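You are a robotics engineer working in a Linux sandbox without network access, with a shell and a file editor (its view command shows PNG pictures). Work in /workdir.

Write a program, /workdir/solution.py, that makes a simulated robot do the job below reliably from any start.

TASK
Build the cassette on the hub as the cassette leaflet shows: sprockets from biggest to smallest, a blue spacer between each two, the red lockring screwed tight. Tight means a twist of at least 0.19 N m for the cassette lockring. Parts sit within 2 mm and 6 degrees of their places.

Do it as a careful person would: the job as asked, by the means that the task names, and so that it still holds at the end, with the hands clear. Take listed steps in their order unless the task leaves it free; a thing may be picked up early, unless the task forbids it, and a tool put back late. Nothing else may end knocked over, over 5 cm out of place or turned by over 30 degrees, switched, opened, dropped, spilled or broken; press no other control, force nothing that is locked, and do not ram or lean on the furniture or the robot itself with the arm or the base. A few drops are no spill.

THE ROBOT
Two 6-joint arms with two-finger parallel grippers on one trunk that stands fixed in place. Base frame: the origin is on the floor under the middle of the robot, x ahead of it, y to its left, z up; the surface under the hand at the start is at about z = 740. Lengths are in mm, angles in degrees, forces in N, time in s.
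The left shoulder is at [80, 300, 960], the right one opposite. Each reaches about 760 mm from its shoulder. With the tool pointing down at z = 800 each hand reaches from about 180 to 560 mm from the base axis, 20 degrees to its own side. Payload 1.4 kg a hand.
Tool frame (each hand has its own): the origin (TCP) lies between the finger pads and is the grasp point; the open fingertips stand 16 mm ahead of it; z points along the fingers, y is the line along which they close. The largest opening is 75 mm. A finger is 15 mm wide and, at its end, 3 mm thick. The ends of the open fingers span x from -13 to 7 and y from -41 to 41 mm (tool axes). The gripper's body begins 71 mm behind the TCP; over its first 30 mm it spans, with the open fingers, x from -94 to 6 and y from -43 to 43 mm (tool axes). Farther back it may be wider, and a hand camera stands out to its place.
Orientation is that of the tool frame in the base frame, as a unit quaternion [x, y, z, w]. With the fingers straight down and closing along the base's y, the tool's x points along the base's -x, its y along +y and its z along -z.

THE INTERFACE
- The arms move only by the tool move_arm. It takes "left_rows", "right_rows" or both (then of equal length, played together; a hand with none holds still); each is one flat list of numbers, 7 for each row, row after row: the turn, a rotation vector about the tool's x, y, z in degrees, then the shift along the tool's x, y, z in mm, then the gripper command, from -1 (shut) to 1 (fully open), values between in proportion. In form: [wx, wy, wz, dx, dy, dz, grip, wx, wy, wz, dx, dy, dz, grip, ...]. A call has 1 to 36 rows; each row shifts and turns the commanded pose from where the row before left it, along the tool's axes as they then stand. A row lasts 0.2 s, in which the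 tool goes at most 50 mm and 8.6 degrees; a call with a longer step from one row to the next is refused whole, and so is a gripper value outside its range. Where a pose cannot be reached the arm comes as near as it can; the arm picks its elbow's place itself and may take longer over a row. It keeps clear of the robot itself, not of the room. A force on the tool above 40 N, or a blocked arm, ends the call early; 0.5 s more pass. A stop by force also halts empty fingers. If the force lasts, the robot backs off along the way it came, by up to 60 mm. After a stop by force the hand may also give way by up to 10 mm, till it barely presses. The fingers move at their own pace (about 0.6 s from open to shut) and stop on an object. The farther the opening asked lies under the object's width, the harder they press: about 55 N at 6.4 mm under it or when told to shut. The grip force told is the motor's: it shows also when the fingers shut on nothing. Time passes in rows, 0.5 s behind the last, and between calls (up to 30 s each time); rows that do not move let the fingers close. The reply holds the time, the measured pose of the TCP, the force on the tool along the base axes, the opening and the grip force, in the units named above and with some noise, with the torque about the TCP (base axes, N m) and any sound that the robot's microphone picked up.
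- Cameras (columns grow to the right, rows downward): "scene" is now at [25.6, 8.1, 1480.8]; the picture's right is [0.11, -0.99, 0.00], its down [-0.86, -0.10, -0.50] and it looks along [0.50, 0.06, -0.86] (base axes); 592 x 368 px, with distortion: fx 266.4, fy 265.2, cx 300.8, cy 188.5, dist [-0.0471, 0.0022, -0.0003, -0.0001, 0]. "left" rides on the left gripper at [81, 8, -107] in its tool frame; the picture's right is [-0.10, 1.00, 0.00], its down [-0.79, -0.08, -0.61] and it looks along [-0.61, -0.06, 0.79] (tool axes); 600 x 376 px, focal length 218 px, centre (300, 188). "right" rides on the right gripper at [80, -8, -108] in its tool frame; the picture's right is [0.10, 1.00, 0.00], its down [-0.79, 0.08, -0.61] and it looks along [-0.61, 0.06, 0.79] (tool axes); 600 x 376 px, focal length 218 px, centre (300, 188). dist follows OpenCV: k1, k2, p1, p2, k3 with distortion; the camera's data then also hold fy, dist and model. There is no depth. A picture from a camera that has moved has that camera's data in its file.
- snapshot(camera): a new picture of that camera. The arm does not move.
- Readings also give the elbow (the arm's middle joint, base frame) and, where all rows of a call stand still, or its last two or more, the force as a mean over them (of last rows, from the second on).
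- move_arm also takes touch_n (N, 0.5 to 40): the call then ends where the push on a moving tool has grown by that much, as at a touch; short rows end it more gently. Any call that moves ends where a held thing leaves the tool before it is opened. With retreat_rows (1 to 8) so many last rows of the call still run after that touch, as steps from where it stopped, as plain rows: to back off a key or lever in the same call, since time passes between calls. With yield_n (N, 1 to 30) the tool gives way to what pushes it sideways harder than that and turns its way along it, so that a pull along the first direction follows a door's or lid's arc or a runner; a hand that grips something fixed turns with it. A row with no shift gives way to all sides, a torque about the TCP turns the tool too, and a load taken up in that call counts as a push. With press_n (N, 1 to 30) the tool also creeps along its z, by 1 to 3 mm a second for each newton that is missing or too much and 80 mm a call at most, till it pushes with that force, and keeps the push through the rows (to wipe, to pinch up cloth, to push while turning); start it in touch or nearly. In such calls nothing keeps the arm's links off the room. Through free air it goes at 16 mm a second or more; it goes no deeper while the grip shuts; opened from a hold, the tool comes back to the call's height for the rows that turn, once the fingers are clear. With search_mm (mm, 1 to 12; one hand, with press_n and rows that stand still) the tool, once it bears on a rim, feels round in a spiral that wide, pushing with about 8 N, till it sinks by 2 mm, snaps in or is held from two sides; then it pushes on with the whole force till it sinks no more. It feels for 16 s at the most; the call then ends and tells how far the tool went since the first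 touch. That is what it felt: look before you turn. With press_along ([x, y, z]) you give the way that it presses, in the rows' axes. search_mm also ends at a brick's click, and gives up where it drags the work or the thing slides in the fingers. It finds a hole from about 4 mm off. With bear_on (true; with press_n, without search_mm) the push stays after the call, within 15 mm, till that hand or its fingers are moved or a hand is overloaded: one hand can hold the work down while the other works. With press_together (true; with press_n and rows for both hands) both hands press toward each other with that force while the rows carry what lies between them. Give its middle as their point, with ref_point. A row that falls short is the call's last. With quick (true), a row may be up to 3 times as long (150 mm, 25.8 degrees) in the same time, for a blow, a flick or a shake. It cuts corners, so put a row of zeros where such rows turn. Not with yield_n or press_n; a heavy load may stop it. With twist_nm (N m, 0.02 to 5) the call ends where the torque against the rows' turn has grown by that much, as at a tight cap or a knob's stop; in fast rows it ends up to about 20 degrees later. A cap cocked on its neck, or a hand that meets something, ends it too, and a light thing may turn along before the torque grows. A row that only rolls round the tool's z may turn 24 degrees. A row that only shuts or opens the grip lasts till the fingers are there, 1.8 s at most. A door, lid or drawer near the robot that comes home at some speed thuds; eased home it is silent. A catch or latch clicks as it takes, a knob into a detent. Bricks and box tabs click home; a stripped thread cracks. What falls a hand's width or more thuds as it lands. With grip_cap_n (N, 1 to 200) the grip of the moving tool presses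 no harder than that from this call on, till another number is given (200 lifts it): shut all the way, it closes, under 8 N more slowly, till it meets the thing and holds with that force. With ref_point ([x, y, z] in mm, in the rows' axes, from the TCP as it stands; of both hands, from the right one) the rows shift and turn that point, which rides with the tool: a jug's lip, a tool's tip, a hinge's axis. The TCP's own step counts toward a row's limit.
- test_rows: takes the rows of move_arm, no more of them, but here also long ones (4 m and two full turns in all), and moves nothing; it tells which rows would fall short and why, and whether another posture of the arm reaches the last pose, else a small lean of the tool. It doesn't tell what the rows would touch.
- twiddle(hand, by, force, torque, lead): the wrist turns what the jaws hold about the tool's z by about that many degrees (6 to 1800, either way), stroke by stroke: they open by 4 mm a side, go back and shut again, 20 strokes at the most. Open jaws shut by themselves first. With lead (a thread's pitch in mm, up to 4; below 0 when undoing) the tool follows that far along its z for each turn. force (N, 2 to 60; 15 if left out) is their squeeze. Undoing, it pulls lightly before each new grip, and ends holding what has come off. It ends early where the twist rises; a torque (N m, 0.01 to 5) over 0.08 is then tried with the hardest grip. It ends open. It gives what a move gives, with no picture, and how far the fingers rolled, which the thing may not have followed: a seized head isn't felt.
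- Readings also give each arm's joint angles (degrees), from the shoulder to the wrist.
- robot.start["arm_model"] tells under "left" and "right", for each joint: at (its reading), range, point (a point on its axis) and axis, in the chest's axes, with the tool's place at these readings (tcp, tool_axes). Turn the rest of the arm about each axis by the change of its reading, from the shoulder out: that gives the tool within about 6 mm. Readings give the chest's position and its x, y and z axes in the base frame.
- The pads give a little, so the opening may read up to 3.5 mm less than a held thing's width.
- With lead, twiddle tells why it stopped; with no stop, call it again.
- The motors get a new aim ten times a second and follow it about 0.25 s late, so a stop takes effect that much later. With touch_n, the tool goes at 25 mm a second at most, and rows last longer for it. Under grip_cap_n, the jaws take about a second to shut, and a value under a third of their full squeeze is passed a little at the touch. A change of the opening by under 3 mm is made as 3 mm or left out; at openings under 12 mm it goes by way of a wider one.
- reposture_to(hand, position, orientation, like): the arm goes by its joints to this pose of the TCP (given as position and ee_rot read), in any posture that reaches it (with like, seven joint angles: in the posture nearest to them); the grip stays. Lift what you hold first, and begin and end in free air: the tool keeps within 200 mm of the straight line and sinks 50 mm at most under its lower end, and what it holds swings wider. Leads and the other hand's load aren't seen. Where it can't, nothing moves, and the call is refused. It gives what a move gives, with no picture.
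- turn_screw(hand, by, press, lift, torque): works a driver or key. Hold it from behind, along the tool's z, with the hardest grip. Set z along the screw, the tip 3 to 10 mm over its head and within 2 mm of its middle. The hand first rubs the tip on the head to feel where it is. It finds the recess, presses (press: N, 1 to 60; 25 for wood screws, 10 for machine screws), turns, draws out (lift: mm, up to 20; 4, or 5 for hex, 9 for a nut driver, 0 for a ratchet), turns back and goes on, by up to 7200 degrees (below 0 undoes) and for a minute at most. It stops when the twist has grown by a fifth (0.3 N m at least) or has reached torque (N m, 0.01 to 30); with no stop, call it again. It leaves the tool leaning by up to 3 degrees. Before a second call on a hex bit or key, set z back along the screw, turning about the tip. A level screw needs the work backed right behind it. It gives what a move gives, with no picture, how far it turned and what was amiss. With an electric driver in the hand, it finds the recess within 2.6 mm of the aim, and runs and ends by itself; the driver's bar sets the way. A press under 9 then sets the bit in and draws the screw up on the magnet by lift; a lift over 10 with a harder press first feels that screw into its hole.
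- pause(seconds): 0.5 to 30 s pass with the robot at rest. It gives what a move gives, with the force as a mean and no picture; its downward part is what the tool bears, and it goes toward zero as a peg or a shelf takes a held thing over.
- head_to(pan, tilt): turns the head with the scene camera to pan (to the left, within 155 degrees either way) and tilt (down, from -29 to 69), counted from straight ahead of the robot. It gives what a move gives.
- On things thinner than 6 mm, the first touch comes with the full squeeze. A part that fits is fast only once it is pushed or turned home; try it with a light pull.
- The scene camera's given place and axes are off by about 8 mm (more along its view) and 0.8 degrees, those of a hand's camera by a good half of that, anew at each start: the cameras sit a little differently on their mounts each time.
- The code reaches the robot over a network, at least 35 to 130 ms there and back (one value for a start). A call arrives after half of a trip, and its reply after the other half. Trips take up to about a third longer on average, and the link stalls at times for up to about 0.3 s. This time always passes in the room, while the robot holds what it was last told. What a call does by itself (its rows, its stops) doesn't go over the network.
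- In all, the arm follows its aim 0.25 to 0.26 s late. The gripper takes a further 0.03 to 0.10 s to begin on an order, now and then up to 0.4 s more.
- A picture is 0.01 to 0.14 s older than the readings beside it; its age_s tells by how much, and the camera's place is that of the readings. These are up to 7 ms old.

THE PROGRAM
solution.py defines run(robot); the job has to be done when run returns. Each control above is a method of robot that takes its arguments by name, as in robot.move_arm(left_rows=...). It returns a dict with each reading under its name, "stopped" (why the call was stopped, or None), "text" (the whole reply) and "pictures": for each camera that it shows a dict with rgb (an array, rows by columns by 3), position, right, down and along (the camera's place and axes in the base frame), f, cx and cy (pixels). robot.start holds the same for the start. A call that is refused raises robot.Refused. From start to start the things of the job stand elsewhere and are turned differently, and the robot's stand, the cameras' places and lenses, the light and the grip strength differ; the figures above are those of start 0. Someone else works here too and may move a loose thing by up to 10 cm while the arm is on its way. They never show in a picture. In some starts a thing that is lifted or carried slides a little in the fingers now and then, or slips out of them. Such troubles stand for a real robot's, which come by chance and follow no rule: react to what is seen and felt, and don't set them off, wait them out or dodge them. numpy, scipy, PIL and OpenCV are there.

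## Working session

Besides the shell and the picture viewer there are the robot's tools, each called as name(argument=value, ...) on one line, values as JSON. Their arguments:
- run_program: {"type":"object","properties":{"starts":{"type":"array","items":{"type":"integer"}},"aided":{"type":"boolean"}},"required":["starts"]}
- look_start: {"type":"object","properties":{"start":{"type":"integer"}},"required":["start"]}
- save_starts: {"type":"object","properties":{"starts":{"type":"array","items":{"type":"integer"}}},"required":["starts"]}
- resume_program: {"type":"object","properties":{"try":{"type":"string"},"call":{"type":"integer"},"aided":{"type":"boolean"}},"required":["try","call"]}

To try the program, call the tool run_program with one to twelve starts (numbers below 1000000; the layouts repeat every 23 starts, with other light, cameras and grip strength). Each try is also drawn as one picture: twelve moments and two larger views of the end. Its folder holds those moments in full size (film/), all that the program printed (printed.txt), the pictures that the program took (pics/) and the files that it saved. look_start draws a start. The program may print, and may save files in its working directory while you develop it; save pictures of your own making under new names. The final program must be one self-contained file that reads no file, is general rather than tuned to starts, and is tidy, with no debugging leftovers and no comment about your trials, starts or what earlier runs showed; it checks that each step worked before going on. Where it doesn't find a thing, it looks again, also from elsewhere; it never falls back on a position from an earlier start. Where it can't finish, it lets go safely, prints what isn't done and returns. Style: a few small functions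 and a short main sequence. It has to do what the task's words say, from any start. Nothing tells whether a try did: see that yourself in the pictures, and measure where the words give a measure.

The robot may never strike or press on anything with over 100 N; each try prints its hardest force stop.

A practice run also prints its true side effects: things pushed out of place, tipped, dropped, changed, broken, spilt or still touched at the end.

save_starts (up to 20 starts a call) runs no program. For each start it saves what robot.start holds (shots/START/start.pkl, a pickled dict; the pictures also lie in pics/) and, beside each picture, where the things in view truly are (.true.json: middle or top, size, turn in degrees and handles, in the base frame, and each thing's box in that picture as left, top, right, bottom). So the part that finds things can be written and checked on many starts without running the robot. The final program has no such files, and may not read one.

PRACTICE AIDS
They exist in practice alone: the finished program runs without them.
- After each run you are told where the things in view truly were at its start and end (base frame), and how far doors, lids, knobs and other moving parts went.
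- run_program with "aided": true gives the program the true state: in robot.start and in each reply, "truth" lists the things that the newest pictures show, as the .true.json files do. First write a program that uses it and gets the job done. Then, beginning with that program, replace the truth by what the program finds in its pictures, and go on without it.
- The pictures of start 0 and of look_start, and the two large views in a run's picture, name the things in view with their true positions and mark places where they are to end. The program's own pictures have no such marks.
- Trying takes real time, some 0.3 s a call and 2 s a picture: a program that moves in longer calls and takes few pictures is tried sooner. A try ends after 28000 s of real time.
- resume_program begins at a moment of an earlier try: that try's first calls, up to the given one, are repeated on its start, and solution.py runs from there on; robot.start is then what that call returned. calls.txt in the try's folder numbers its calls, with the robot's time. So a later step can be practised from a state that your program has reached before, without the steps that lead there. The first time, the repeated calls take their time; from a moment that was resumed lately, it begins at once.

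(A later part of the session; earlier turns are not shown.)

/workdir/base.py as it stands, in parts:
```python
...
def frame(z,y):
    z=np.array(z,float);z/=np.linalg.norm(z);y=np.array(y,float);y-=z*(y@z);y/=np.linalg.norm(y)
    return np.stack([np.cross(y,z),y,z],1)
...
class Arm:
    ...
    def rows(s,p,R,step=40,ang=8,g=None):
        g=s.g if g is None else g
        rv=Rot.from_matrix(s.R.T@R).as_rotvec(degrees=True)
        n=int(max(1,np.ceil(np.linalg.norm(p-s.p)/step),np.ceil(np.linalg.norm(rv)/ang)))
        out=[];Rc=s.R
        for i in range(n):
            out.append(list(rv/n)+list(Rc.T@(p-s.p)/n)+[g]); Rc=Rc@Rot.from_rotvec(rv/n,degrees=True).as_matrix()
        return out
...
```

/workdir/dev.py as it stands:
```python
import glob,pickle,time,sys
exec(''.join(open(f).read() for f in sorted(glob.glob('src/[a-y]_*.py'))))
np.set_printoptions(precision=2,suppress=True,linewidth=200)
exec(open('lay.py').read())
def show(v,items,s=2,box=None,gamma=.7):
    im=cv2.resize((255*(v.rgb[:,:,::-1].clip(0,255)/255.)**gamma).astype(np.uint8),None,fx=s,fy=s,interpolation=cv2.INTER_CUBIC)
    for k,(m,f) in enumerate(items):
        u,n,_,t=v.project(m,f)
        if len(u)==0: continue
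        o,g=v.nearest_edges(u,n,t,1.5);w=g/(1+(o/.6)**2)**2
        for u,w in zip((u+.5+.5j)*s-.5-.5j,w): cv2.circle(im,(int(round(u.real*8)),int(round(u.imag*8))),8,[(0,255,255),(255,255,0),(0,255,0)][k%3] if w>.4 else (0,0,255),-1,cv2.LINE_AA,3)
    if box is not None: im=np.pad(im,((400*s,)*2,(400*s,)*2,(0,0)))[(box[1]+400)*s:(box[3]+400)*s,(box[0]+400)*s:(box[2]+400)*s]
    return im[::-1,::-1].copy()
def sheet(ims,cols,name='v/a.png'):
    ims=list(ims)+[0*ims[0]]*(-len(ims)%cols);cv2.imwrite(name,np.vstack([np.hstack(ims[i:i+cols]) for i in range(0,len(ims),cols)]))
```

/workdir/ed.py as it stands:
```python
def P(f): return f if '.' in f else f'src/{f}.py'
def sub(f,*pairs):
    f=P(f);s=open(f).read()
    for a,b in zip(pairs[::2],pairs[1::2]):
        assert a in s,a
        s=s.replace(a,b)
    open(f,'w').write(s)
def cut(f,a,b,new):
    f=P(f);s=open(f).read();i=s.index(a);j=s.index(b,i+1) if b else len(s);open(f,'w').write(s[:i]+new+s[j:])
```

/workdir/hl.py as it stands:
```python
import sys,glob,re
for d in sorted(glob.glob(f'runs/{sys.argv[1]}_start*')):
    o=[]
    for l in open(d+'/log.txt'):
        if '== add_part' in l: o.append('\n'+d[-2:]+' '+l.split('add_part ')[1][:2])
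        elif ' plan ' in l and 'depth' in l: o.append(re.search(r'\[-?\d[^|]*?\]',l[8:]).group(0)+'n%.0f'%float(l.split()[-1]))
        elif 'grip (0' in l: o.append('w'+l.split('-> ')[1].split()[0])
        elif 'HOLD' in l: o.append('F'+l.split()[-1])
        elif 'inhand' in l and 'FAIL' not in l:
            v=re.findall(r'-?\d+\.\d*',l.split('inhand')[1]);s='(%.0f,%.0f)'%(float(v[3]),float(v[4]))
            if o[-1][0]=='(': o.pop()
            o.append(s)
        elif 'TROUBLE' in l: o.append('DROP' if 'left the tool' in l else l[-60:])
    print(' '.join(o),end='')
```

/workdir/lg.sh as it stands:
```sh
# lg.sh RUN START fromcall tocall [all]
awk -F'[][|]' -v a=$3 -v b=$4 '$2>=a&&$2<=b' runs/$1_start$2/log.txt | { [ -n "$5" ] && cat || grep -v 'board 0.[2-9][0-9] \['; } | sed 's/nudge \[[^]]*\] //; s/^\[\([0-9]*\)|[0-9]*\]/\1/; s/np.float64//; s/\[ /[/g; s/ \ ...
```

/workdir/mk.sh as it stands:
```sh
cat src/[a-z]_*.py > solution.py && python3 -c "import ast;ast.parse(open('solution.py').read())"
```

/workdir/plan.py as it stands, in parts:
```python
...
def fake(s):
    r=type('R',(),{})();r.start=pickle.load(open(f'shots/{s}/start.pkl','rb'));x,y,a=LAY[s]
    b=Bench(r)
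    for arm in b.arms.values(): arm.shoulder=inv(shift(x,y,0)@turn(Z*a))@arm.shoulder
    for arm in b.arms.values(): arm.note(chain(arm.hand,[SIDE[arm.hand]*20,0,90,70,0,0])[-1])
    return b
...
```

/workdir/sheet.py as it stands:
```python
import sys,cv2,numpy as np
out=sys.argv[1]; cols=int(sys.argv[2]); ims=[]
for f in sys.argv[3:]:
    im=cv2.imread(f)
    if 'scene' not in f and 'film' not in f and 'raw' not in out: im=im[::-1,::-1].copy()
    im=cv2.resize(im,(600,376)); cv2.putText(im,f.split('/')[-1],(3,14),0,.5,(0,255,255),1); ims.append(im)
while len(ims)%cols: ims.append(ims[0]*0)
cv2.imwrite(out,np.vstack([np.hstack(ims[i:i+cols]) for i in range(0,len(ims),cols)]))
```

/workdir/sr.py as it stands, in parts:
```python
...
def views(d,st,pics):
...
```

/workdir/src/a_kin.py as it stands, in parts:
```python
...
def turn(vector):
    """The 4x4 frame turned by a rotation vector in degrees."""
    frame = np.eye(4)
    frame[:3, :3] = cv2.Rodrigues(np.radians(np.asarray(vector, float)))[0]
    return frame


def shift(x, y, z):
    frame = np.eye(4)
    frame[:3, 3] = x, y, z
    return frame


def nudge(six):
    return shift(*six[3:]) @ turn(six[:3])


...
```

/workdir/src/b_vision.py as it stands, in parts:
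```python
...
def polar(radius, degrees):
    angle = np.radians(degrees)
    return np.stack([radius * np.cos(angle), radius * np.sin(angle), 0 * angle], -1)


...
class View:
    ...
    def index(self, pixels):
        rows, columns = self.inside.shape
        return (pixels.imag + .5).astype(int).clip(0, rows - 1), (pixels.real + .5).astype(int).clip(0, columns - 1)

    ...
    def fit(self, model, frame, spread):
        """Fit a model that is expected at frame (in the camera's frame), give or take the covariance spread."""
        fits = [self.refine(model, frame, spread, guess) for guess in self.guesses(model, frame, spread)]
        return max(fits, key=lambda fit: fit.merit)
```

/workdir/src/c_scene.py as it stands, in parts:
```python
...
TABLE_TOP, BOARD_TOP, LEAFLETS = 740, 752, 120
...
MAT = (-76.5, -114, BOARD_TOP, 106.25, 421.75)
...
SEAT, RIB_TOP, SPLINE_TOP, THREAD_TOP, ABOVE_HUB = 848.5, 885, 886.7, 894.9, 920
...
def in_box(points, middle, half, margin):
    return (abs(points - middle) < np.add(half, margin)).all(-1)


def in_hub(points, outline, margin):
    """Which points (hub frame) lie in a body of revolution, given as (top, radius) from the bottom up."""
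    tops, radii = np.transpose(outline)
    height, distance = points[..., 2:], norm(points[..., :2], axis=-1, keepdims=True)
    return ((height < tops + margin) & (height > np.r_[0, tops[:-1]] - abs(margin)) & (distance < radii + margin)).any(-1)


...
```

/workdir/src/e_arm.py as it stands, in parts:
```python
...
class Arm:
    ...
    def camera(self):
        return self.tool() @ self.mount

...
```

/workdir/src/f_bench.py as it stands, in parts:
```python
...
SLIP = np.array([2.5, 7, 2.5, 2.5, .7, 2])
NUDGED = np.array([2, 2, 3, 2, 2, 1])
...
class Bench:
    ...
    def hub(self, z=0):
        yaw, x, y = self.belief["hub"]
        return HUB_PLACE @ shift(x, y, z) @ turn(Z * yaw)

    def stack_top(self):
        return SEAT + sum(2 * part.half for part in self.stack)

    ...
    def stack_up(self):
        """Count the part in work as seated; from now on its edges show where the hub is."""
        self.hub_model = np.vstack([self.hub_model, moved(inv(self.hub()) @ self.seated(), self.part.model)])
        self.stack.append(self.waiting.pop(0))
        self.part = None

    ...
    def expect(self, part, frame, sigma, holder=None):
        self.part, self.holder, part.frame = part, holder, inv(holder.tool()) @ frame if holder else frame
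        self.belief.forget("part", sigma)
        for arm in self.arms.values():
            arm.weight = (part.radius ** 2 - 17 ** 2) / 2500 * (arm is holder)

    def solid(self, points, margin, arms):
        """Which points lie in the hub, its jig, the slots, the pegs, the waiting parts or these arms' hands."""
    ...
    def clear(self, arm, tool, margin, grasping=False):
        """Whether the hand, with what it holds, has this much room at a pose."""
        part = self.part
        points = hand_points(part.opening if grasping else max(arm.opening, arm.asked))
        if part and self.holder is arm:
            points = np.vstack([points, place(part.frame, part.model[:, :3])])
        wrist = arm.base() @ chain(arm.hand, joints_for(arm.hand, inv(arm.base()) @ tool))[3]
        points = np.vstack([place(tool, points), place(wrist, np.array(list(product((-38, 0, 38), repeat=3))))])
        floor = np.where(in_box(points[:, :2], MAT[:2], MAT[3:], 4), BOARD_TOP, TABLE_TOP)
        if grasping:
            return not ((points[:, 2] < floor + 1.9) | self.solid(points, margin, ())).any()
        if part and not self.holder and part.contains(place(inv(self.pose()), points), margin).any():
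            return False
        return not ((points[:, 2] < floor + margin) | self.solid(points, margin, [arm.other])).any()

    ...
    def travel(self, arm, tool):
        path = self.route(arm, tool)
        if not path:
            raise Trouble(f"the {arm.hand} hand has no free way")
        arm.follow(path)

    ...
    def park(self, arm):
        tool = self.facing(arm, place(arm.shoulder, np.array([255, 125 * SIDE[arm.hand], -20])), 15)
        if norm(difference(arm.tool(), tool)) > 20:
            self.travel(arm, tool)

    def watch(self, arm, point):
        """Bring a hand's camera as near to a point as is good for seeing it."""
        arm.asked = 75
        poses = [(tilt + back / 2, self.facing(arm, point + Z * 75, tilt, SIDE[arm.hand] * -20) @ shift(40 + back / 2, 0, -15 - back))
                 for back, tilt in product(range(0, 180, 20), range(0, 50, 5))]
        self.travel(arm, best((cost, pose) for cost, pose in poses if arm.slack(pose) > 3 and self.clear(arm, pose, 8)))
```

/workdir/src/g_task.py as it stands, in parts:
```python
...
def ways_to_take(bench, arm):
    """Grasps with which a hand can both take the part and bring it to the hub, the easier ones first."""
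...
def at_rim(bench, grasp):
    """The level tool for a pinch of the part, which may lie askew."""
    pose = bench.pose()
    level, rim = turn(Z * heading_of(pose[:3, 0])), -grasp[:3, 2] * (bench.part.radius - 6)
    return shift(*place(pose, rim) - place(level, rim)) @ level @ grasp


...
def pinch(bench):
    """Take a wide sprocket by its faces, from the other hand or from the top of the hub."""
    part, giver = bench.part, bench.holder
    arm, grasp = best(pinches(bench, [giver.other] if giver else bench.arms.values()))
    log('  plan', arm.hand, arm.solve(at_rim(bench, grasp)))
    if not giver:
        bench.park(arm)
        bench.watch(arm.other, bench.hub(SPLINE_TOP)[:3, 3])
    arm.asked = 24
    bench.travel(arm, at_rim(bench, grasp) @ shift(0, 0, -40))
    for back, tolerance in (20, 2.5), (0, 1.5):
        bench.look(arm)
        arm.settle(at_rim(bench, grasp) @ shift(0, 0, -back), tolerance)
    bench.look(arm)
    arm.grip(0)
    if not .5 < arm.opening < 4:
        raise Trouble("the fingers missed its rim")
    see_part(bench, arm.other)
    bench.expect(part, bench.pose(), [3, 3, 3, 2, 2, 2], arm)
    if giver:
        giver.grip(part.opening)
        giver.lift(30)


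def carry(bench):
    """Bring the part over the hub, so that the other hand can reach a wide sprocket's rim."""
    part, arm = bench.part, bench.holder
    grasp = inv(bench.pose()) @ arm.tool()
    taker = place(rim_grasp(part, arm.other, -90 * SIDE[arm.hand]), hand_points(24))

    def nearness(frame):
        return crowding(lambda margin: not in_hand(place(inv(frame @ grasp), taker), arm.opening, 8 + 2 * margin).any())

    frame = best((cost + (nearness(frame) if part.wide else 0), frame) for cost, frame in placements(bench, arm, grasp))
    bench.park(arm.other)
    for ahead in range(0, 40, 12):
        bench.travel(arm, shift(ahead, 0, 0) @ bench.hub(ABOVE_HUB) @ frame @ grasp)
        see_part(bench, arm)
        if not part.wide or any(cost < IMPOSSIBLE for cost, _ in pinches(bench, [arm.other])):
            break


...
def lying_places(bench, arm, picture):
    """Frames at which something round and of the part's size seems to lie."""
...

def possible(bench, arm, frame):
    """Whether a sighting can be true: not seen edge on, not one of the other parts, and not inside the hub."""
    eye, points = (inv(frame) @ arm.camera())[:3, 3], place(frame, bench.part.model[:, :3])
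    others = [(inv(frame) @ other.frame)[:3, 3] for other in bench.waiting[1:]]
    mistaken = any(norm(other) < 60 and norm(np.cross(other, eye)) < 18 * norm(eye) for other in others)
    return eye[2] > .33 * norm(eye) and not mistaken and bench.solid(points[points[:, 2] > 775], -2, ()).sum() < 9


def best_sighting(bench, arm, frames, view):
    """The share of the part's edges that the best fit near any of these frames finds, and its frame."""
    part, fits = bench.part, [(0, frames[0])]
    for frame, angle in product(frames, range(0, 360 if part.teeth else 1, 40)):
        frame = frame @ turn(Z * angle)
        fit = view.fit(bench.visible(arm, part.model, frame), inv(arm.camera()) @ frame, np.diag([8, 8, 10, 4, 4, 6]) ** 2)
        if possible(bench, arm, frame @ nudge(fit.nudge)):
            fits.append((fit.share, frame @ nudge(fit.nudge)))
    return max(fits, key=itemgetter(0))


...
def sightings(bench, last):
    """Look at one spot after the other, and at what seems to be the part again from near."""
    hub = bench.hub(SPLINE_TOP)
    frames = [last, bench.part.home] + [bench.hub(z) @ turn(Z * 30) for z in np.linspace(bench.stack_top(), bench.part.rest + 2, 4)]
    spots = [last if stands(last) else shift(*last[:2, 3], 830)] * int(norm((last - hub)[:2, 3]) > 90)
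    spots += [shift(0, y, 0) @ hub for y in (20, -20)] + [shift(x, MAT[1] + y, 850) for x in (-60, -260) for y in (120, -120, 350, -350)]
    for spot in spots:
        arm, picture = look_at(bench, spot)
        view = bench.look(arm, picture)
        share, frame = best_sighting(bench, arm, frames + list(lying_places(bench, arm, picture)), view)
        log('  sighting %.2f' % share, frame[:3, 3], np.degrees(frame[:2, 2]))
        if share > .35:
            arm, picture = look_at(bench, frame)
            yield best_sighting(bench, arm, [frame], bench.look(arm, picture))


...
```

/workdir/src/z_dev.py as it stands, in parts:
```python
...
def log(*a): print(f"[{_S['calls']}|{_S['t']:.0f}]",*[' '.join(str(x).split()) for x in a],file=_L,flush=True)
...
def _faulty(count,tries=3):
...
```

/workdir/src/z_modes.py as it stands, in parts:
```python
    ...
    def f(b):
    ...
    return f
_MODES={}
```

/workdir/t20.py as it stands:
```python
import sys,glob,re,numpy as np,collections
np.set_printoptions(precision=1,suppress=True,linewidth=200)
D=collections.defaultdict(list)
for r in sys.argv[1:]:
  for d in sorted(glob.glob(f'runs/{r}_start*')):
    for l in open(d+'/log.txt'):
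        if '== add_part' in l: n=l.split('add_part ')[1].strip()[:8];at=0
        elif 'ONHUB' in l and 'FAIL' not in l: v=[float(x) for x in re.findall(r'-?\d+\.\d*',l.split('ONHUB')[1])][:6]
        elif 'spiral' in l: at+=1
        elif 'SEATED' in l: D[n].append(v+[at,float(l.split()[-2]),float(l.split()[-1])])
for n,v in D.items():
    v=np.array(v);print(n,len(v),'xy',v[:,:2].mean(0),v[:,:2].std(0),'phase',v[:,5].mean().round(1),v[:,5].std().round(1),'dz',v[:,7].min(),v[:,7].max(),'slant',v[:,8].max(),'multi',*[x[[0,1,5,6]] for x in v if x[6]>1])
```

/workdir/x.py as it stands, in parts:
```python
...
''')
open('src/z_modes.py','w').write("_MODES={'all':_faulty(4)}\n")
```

```bash
cd /workdir && python3 - <<'E'
from ed import *
sub('g_task',"""    if not giver:
        bench.park(arm)
        bench.watch(arm.other, bench.hub(SPLINE_TOP)[:3, 3])
    arm.asked = 24
    bench.travel(arm, at_rim(bench, grasp) @ shift(0, 0, -40))
""","""    if not giver:
        bench.park(arm.other)
    arm.asked = 24
    bench.travel(arm, at_rim(bench, grasp) @ shift(0, 0, -40))
    if not giver:
        bench.watch(arm.other, bench.hub(SPLINE_TOP)[:3, 3])
""","for ahead in range(0, 40, 12):","for ahead in 0, 12, 24, 36, 0:",
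"""        if possible(bench, arm, frame @ nudge(fit.nudge)):
            fits.append((fit.share, frame @ nudge(fit.nudge)))
""","""        if possible(bench, arm, frame @ nudge(fit.nudge)):
            fits.append((fit.share, above_floor(part, frame @ nudge(fit.nudge), arm.camera())))
""",
"def best_sighting(",'''def above_floor(part, frame, camera):
    """A sighting, brought toward the camera as far as the part would else lie in the board or the table."""
    sight = (camera - frame)[:3, 3]
    return shift(*sight / sight[2] * max(0, floor_under(frame[:3, 3]) + part.half - frame[2, 3])) @ frame


def best_sighting(''')
sub('c_scene',"def in_hub(",'''def floor_under(points):
    return np.where(in_box(points[..., :2], MAT[:2], MAT[3:], 4), BOARD_TOP, TABLE_TOP)


def in_hub(''')
sub('f_bench',"floor = np.where(in_box(points[:, :2], MAT[:2], MAT[3:], 4), BOARD_TOP, TABLE_TOP)","floor = floor_under(points)")
E
sh mk.sh; cat > rm.py <<'E'
# rm.py LAYOUT INDEX.. : map of where a flat part can be taken from
from plan import *
s=int(sys.argv[1]);cols=[]
for k in map(int,sys.argv[2:]):
    b=fake(s)
    for _ in range(k): b.expect(b.waiting[0],b.hub(b.stack_top()+1),SLIP);b.stack_up()
    p=b.waiting[0];rows=[p.name[:9].ljust(13)]
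    for x in range(20,-301,-40):
        r=''
        for y in range(126,-355,-40):
            b.expect(p,shift(x,y,0),NUDGED);pts=np.vstack([polar(q,np.arange(0,360,10.)) for q in np.linspace(17,p.radius,4)])+(x,y,0)
            z=floor_under(pts).max()+p.half
            while b.solid(pts+Z*(z-p.half+.6),.5,()).any() and z<800: z+=1
            if z>775: r+='H';continue
            b.expect(p,shift(x,y,z),NUDGED);ok=any(next(ways_to_take(b,a),None) for a in b.arms.values());r+=('.' if z<758 else 'o') if ok else 'X'
        rows.append(r)
    cols.append(rows)
print(s,LAY[s]);[print('   '.join(r)) for r in zip(*cols)]
E
time (timeout 560 python3 rm.py 9 0 11 > v/p1.txt & timeout 560 python3 rm.py 9 6 16 > v/p2.txt; wait); paste v/p1.txt v/p2.txt
```

```text
9 (np.float64(585.0), np.float64(165.0), np.float64(3.2336427841249047))	9 (np.float64(585.0), np.float64(165.0), np.float64(3.2336427841249047))
28-tooth        spacer 6     	21-tooth        13-tooth     
HHHooo.HHHHHH   ooooo..Xooooo	HHoooo.oooooo   ooooo..oooooo
HHHooooHHHHHH   ooooo.XXooooo	HHoooo.oooooo   oooooXXoooooo
HHooooHoHHoHH   .....oXXXooo.	.o.oooXoooooo   ....ooXXooooo
oooooHHHooooo   .o.ooXHXoo.o.	oooooHHHooooo   oooooXHXooooo
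oooooHHHooooo   .o.ooXHXooooo	oooooHHHooooo   .o.ooXHHooooo
.o.ooHHHooooo   .....XXooo.o.	....ooHoooooo   ....oXXoooooo
....oooooooo.   .............	.............   .............
.............   .............	.............   .............
.............   .............	.............   .............
real	4m6.301s
user	7m34.624s
sys	0m0.141s
```

```bash
cd /workdir && cat sr.py; for x in "034 92 13 85" "034 94 223 288" "034 105 13 87" "032 78 20 110"; do set -- $x; echo $x; sh lg.sh $1 $2 $3 $4 | grep -E "sighting|FOUND|== re" | head -5 | cut -c1-90; done
```

```text
from rp import *
def views(d,st,pics):
    T=pickle.load(open(d+'/trace.pkl','rb'));b=load(d,st);b.expect(b.part,np.eye(4),NUDGED)
    for l in open(d+'/log.txt'):
        m=re.search(r'pic(\d+) (.)',l)
        if m and int(m[1]) in pics:
            n=int(m[1]);arm=b.arms['left' if m[2]=='l' else 'right']
            for e in T:
                if st<e['call']<n: a=b.arms[e['hand']];a.joints=e['q'];a.loads=loads(a.hand,a.joints);a.opening=e['w']
            c=chain(arm.hand,arm.joints)[-1]@arm.given_mount;p=dict(pic(d,n),position=c[:3,3],right=c[:3,0],down=c[:3,1],along=c[:3,2]);yield n,b,arm,p,b.look(arm,p)
034 92 13 85
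31 == regroup 25-tooth sprocket
52 sighting 0.43 [-128.8 -80.2 741.5] [-4.6 -33.9]
54 FOUND 0.37 [-120.4 -81. 737.3] [-12.9 -33.6]
57 sighting 0.24 [60.1 80.2 747.1] [-6.8 -7.4]
60 sighting 0.45 [-138.3 -91.3 762.5] [12.6 4.8]
034 94 223 288
236 == regroup spacer 8
257 sighting 0.15 [-389. -348.8 764.7] [-3.8 21.5]
260 sighting 0.37 [-71.3 -39.5 766.8] [-0.5 0.7]
263 FOUND 0.00 [-71.3 -39.5 766.8] [-0.5 0.7]
265 sighting 0.17 [-125. -108.9 899.9] [2.4 14.1]
034 105 13 87
29 == regroup spacer 1
50 sighting 0.42 [-62.8 -446.9 726.] [-1.4 13.8]
53 FOUND 0.00 [-62.8 -446.9 726.] [-1.4 13.8]
55 sighting 0.69 [-127.1 -120. 885.] [-22.6 -23.2]
57 FOUND 0.74 [-127.8 -120.4 885.6] [-31.1 -21.1]
032 78 20 110
28 == regroup 28-tooth sprocket
30 == regroup 28-tooth sprocket
51 sighting 0.20 [-94. -117.9 926.3] [9.5 8.3]
54 sighting 0.24 [-142.3 -75.1 743.] [9.1 15.9]
57 sighting 0.28 [-94.8 -114.8 922.2] [7. -4.]
```

```bash
cd /workdir && cat > t22.py <<'E'
from sr import *
np.set_printoptions(precision=0)
def leaning_places(bench):
    r=bench.part.radius
    for heading in range(0,360,30):
        side=turn(Z*heading)
        if bench.part.teeth:
            for sl in 50,70: yield bench.hub(771)@side@shift(22+2*r*np.cos(np.radians(sl))*.8,0,0)@turn(Y*sl)@shift(-r,0,0)
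        else: yield bench.hub(SPLINE_TOP)@side@turn(Y*30)@shift(8,0,0)
for d,st in [('runs/034_start92',31),('runs/034_start94',236),('runs/032_start78',30)][int(sys.argv[1])::2]:
    P=[int(l[1:l.index('|')]) for l in open(d+'/log.txt') if 'sighting' in l];P=[p for p in P if p>st][:9]
    for n,b,arm,p,v in views(d,st,P):
        t=time.time();s,f=best_sighting(b,arm,list(leaning_places(b)),v);print(d[5:],n,'%.2f'%s,f[:3,3],f[:3,2]*100,round(time.time()-t))
E
python3 t22.py 0 > v/p1.txt & python3 t22.py 1 > v/p2.txt; wait; cat v/p1.txt v/p2.txt
```

```text
034_start92 52 0.48 [-133.  -65.  803.] [-0. 91. 42.] 22
034_start92 57 0.17 [-165.  -93.  820.] [-77.  23.  59.] 17
034_start92 60 0.57 [-133.  -65.  802.] [-1. 91. 41.] 15
034_start92 65 0.16 [-106. -143.  827.] [ 55. -83.   8.] 16
034_start92 68 0.67 [-133.  -65.  801.] [-0. 90. 43.] 15
034_start92 71 0.22 [-164. -130.  831.] [-81. -46.  35.] 16
034_start92 74 0.21 [-103.  -73.  810.] [36. 79. 50.] 14
034_start92 79 0.20 [-103. -147.  815.] [ 35. -75.  56.] 15
034_start92 82 0.53 [-135.  -64.  802.] [-1. 90. 43.] 17
032_start78 51 0.17 [-171. -116.  827.] [-90. -12.  41.] 18
032_start78 54 0.16 [-174. -112.  822.] [-93.   8.  35.] 18
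032_start78 57 0.16 [-179. -116.  826.] [-79.  34.  51.] 18
032_start78 60 0.15 [ -93. -135.  835.] [ 83. -43.  35.] 19
032_start78 63 0.19 [-79. -88. 825.] [79. 47. 39.] 17
032_start78 66 0.19 [ -98. -132.  828.] [ 85. -47.  23.] 17
032_start78 69 0.16 [-170.  -88.  818.] [-59.  45.  67.] 18
032_start78 72 0.28 [-102. -156.  817.] [ 50. -68.  55.] 16
032_start78 75 0.16 [-164.  -86.  827.] [-85.  33.  41.] 20
034_start94 257 0.12 [-124. -117.  887.] [-33. -42.  85.] 1
034_start94 260 0.41 [-123. -114.  881.] [ 41. -24.  88.] 1
034_start94 265 0.22 [-149. -115.  890.] [-42.  -2.  91.] 1
034_start94 268 0.47 [-125. -114.  882.] [ 44. -21.  87.] 1
034_start94 273 0.00 [-119. -114.  883.] [50.  0. 87.] 1
034_start94 276 0.00 [-119. -114.  883.] [50.  0. 87.] 0
034_start94 279 0.00 [-119. -114.  883.] [50.  0. 87.] 0
034_start94 282 0.27 [-128. -119.  886.] [ 38. -23.  89.] 1
034_start94 285 0.13 [-119. -102.  899.] [-5. 52. 85.] 1
```

```bash
cd /workdir && ls runs/032_start78/film | tail -3; cat > t23.py <<'E'
from plan import *
np.set_printoptions(precision=0)
s=int(sys.argv[1])
for k in 0,2,6:
    b=fake(s)
    for _ in range(k): b.expect(b.waiting[0],b.hub(b.stack_top()+1),SLIP);b.stack_up()
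    p=b.waiting[0];o=''
    for h in range(0,360,30):
        b.expect(p,b.hub(755)@turn(Z*h)@shift(72,0,0)@turn(Y*65)@shift(-p.radius,0,0),NUDGED)
        o+='o' if any(next(ways_to_take(b,a),None) for a in b.arms.values()) else 'X'
    print(s,p.name,o)
E
python3 t23.py 9 & python3 t23.py 0; wait; python3 sheet.py v/a.png 2 runs/032_start78/p0051.png runs/032_start78/p0054.png runs/032_start78/p0060.png runs/032_start78/p0072.png
```

```text
09_783s.png
10_1041s.png
11_1283s.png
0 28-tooth sprocket XooooooooooX
0 25-tooth sprocket XooooooooooX
0 21-tooth sprocket XooooooooooX
9 28-tooth sprocket XooooooooooX
9 25-tooth sprocket XooooooooooX
9 21-tooth sprocket XXoooooooooX
```

View /workdir/v/a.png

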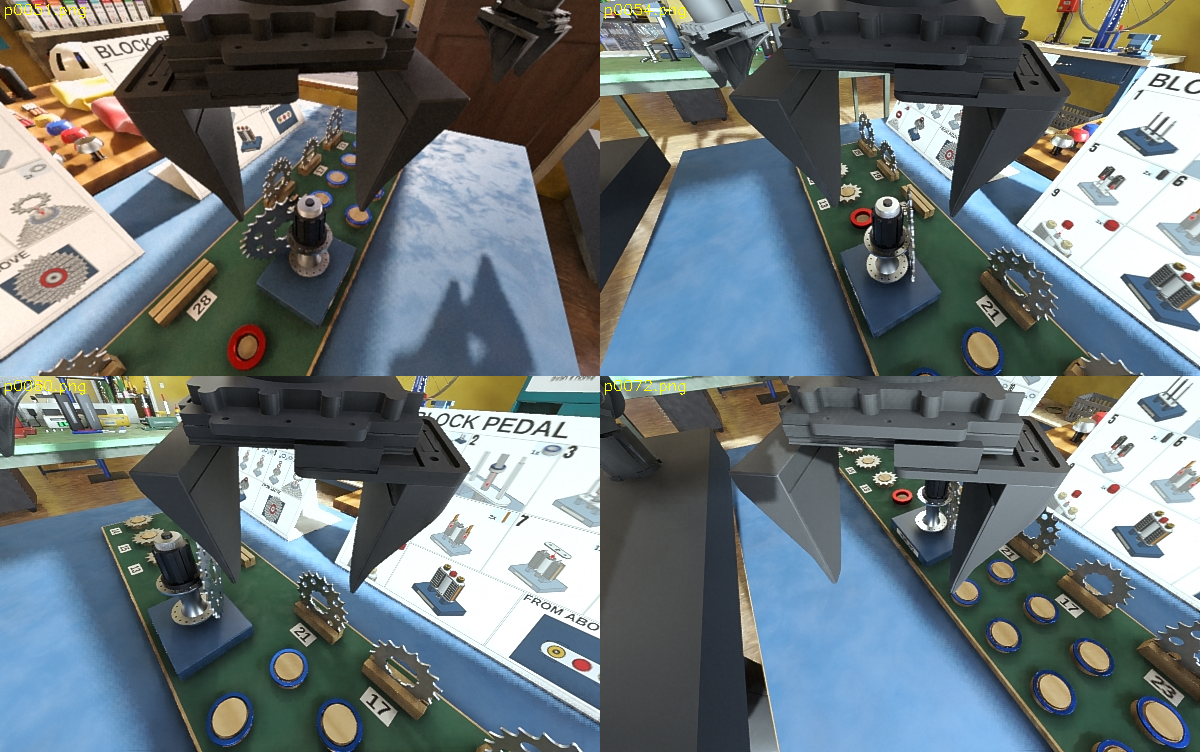

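```bash
cd /workdir && python3 - <<'E'
from ed import *
sub('g_task',"def possible(",'''def leaning_places(bench):
    """Frames at which the part may hang on the hub's top, lie on the stack or lean against the hub's foot."""
    radius = bench.part.radius
    for side in (turn(Z * heading) for heading in range(0, 360, 30)):
        if not bench.part.teeth:
            yield bench.hub(SPLINE_TOP) @ side @ turn(Y * 30) @ shift(8, 0, 0)
            yield bench.hub(bench.stack_top()) @ side @ shift(radius + 20, 0, 0)
        for slope in (50, 70) * bench.part.wide:
            yield bench.hub(771) @ side @ shift(22 + 1.6 * radius * np.cos(np.radians(slope)), 0, 0) @ turn(Y * slope) @ shift(-radius, 0, 0)


def possible('''.replace('slope','angle'),
"frames + list(lying_places(bench, arm, picture))","[*frames, *leaning_places(bench), *lying_places(bench, arm, picture)]")
sub('z_modes',"_MODES={}","_MODES={'all':_faulty(4)}")
E
sh mk.sh
```

```text
(no output)
```

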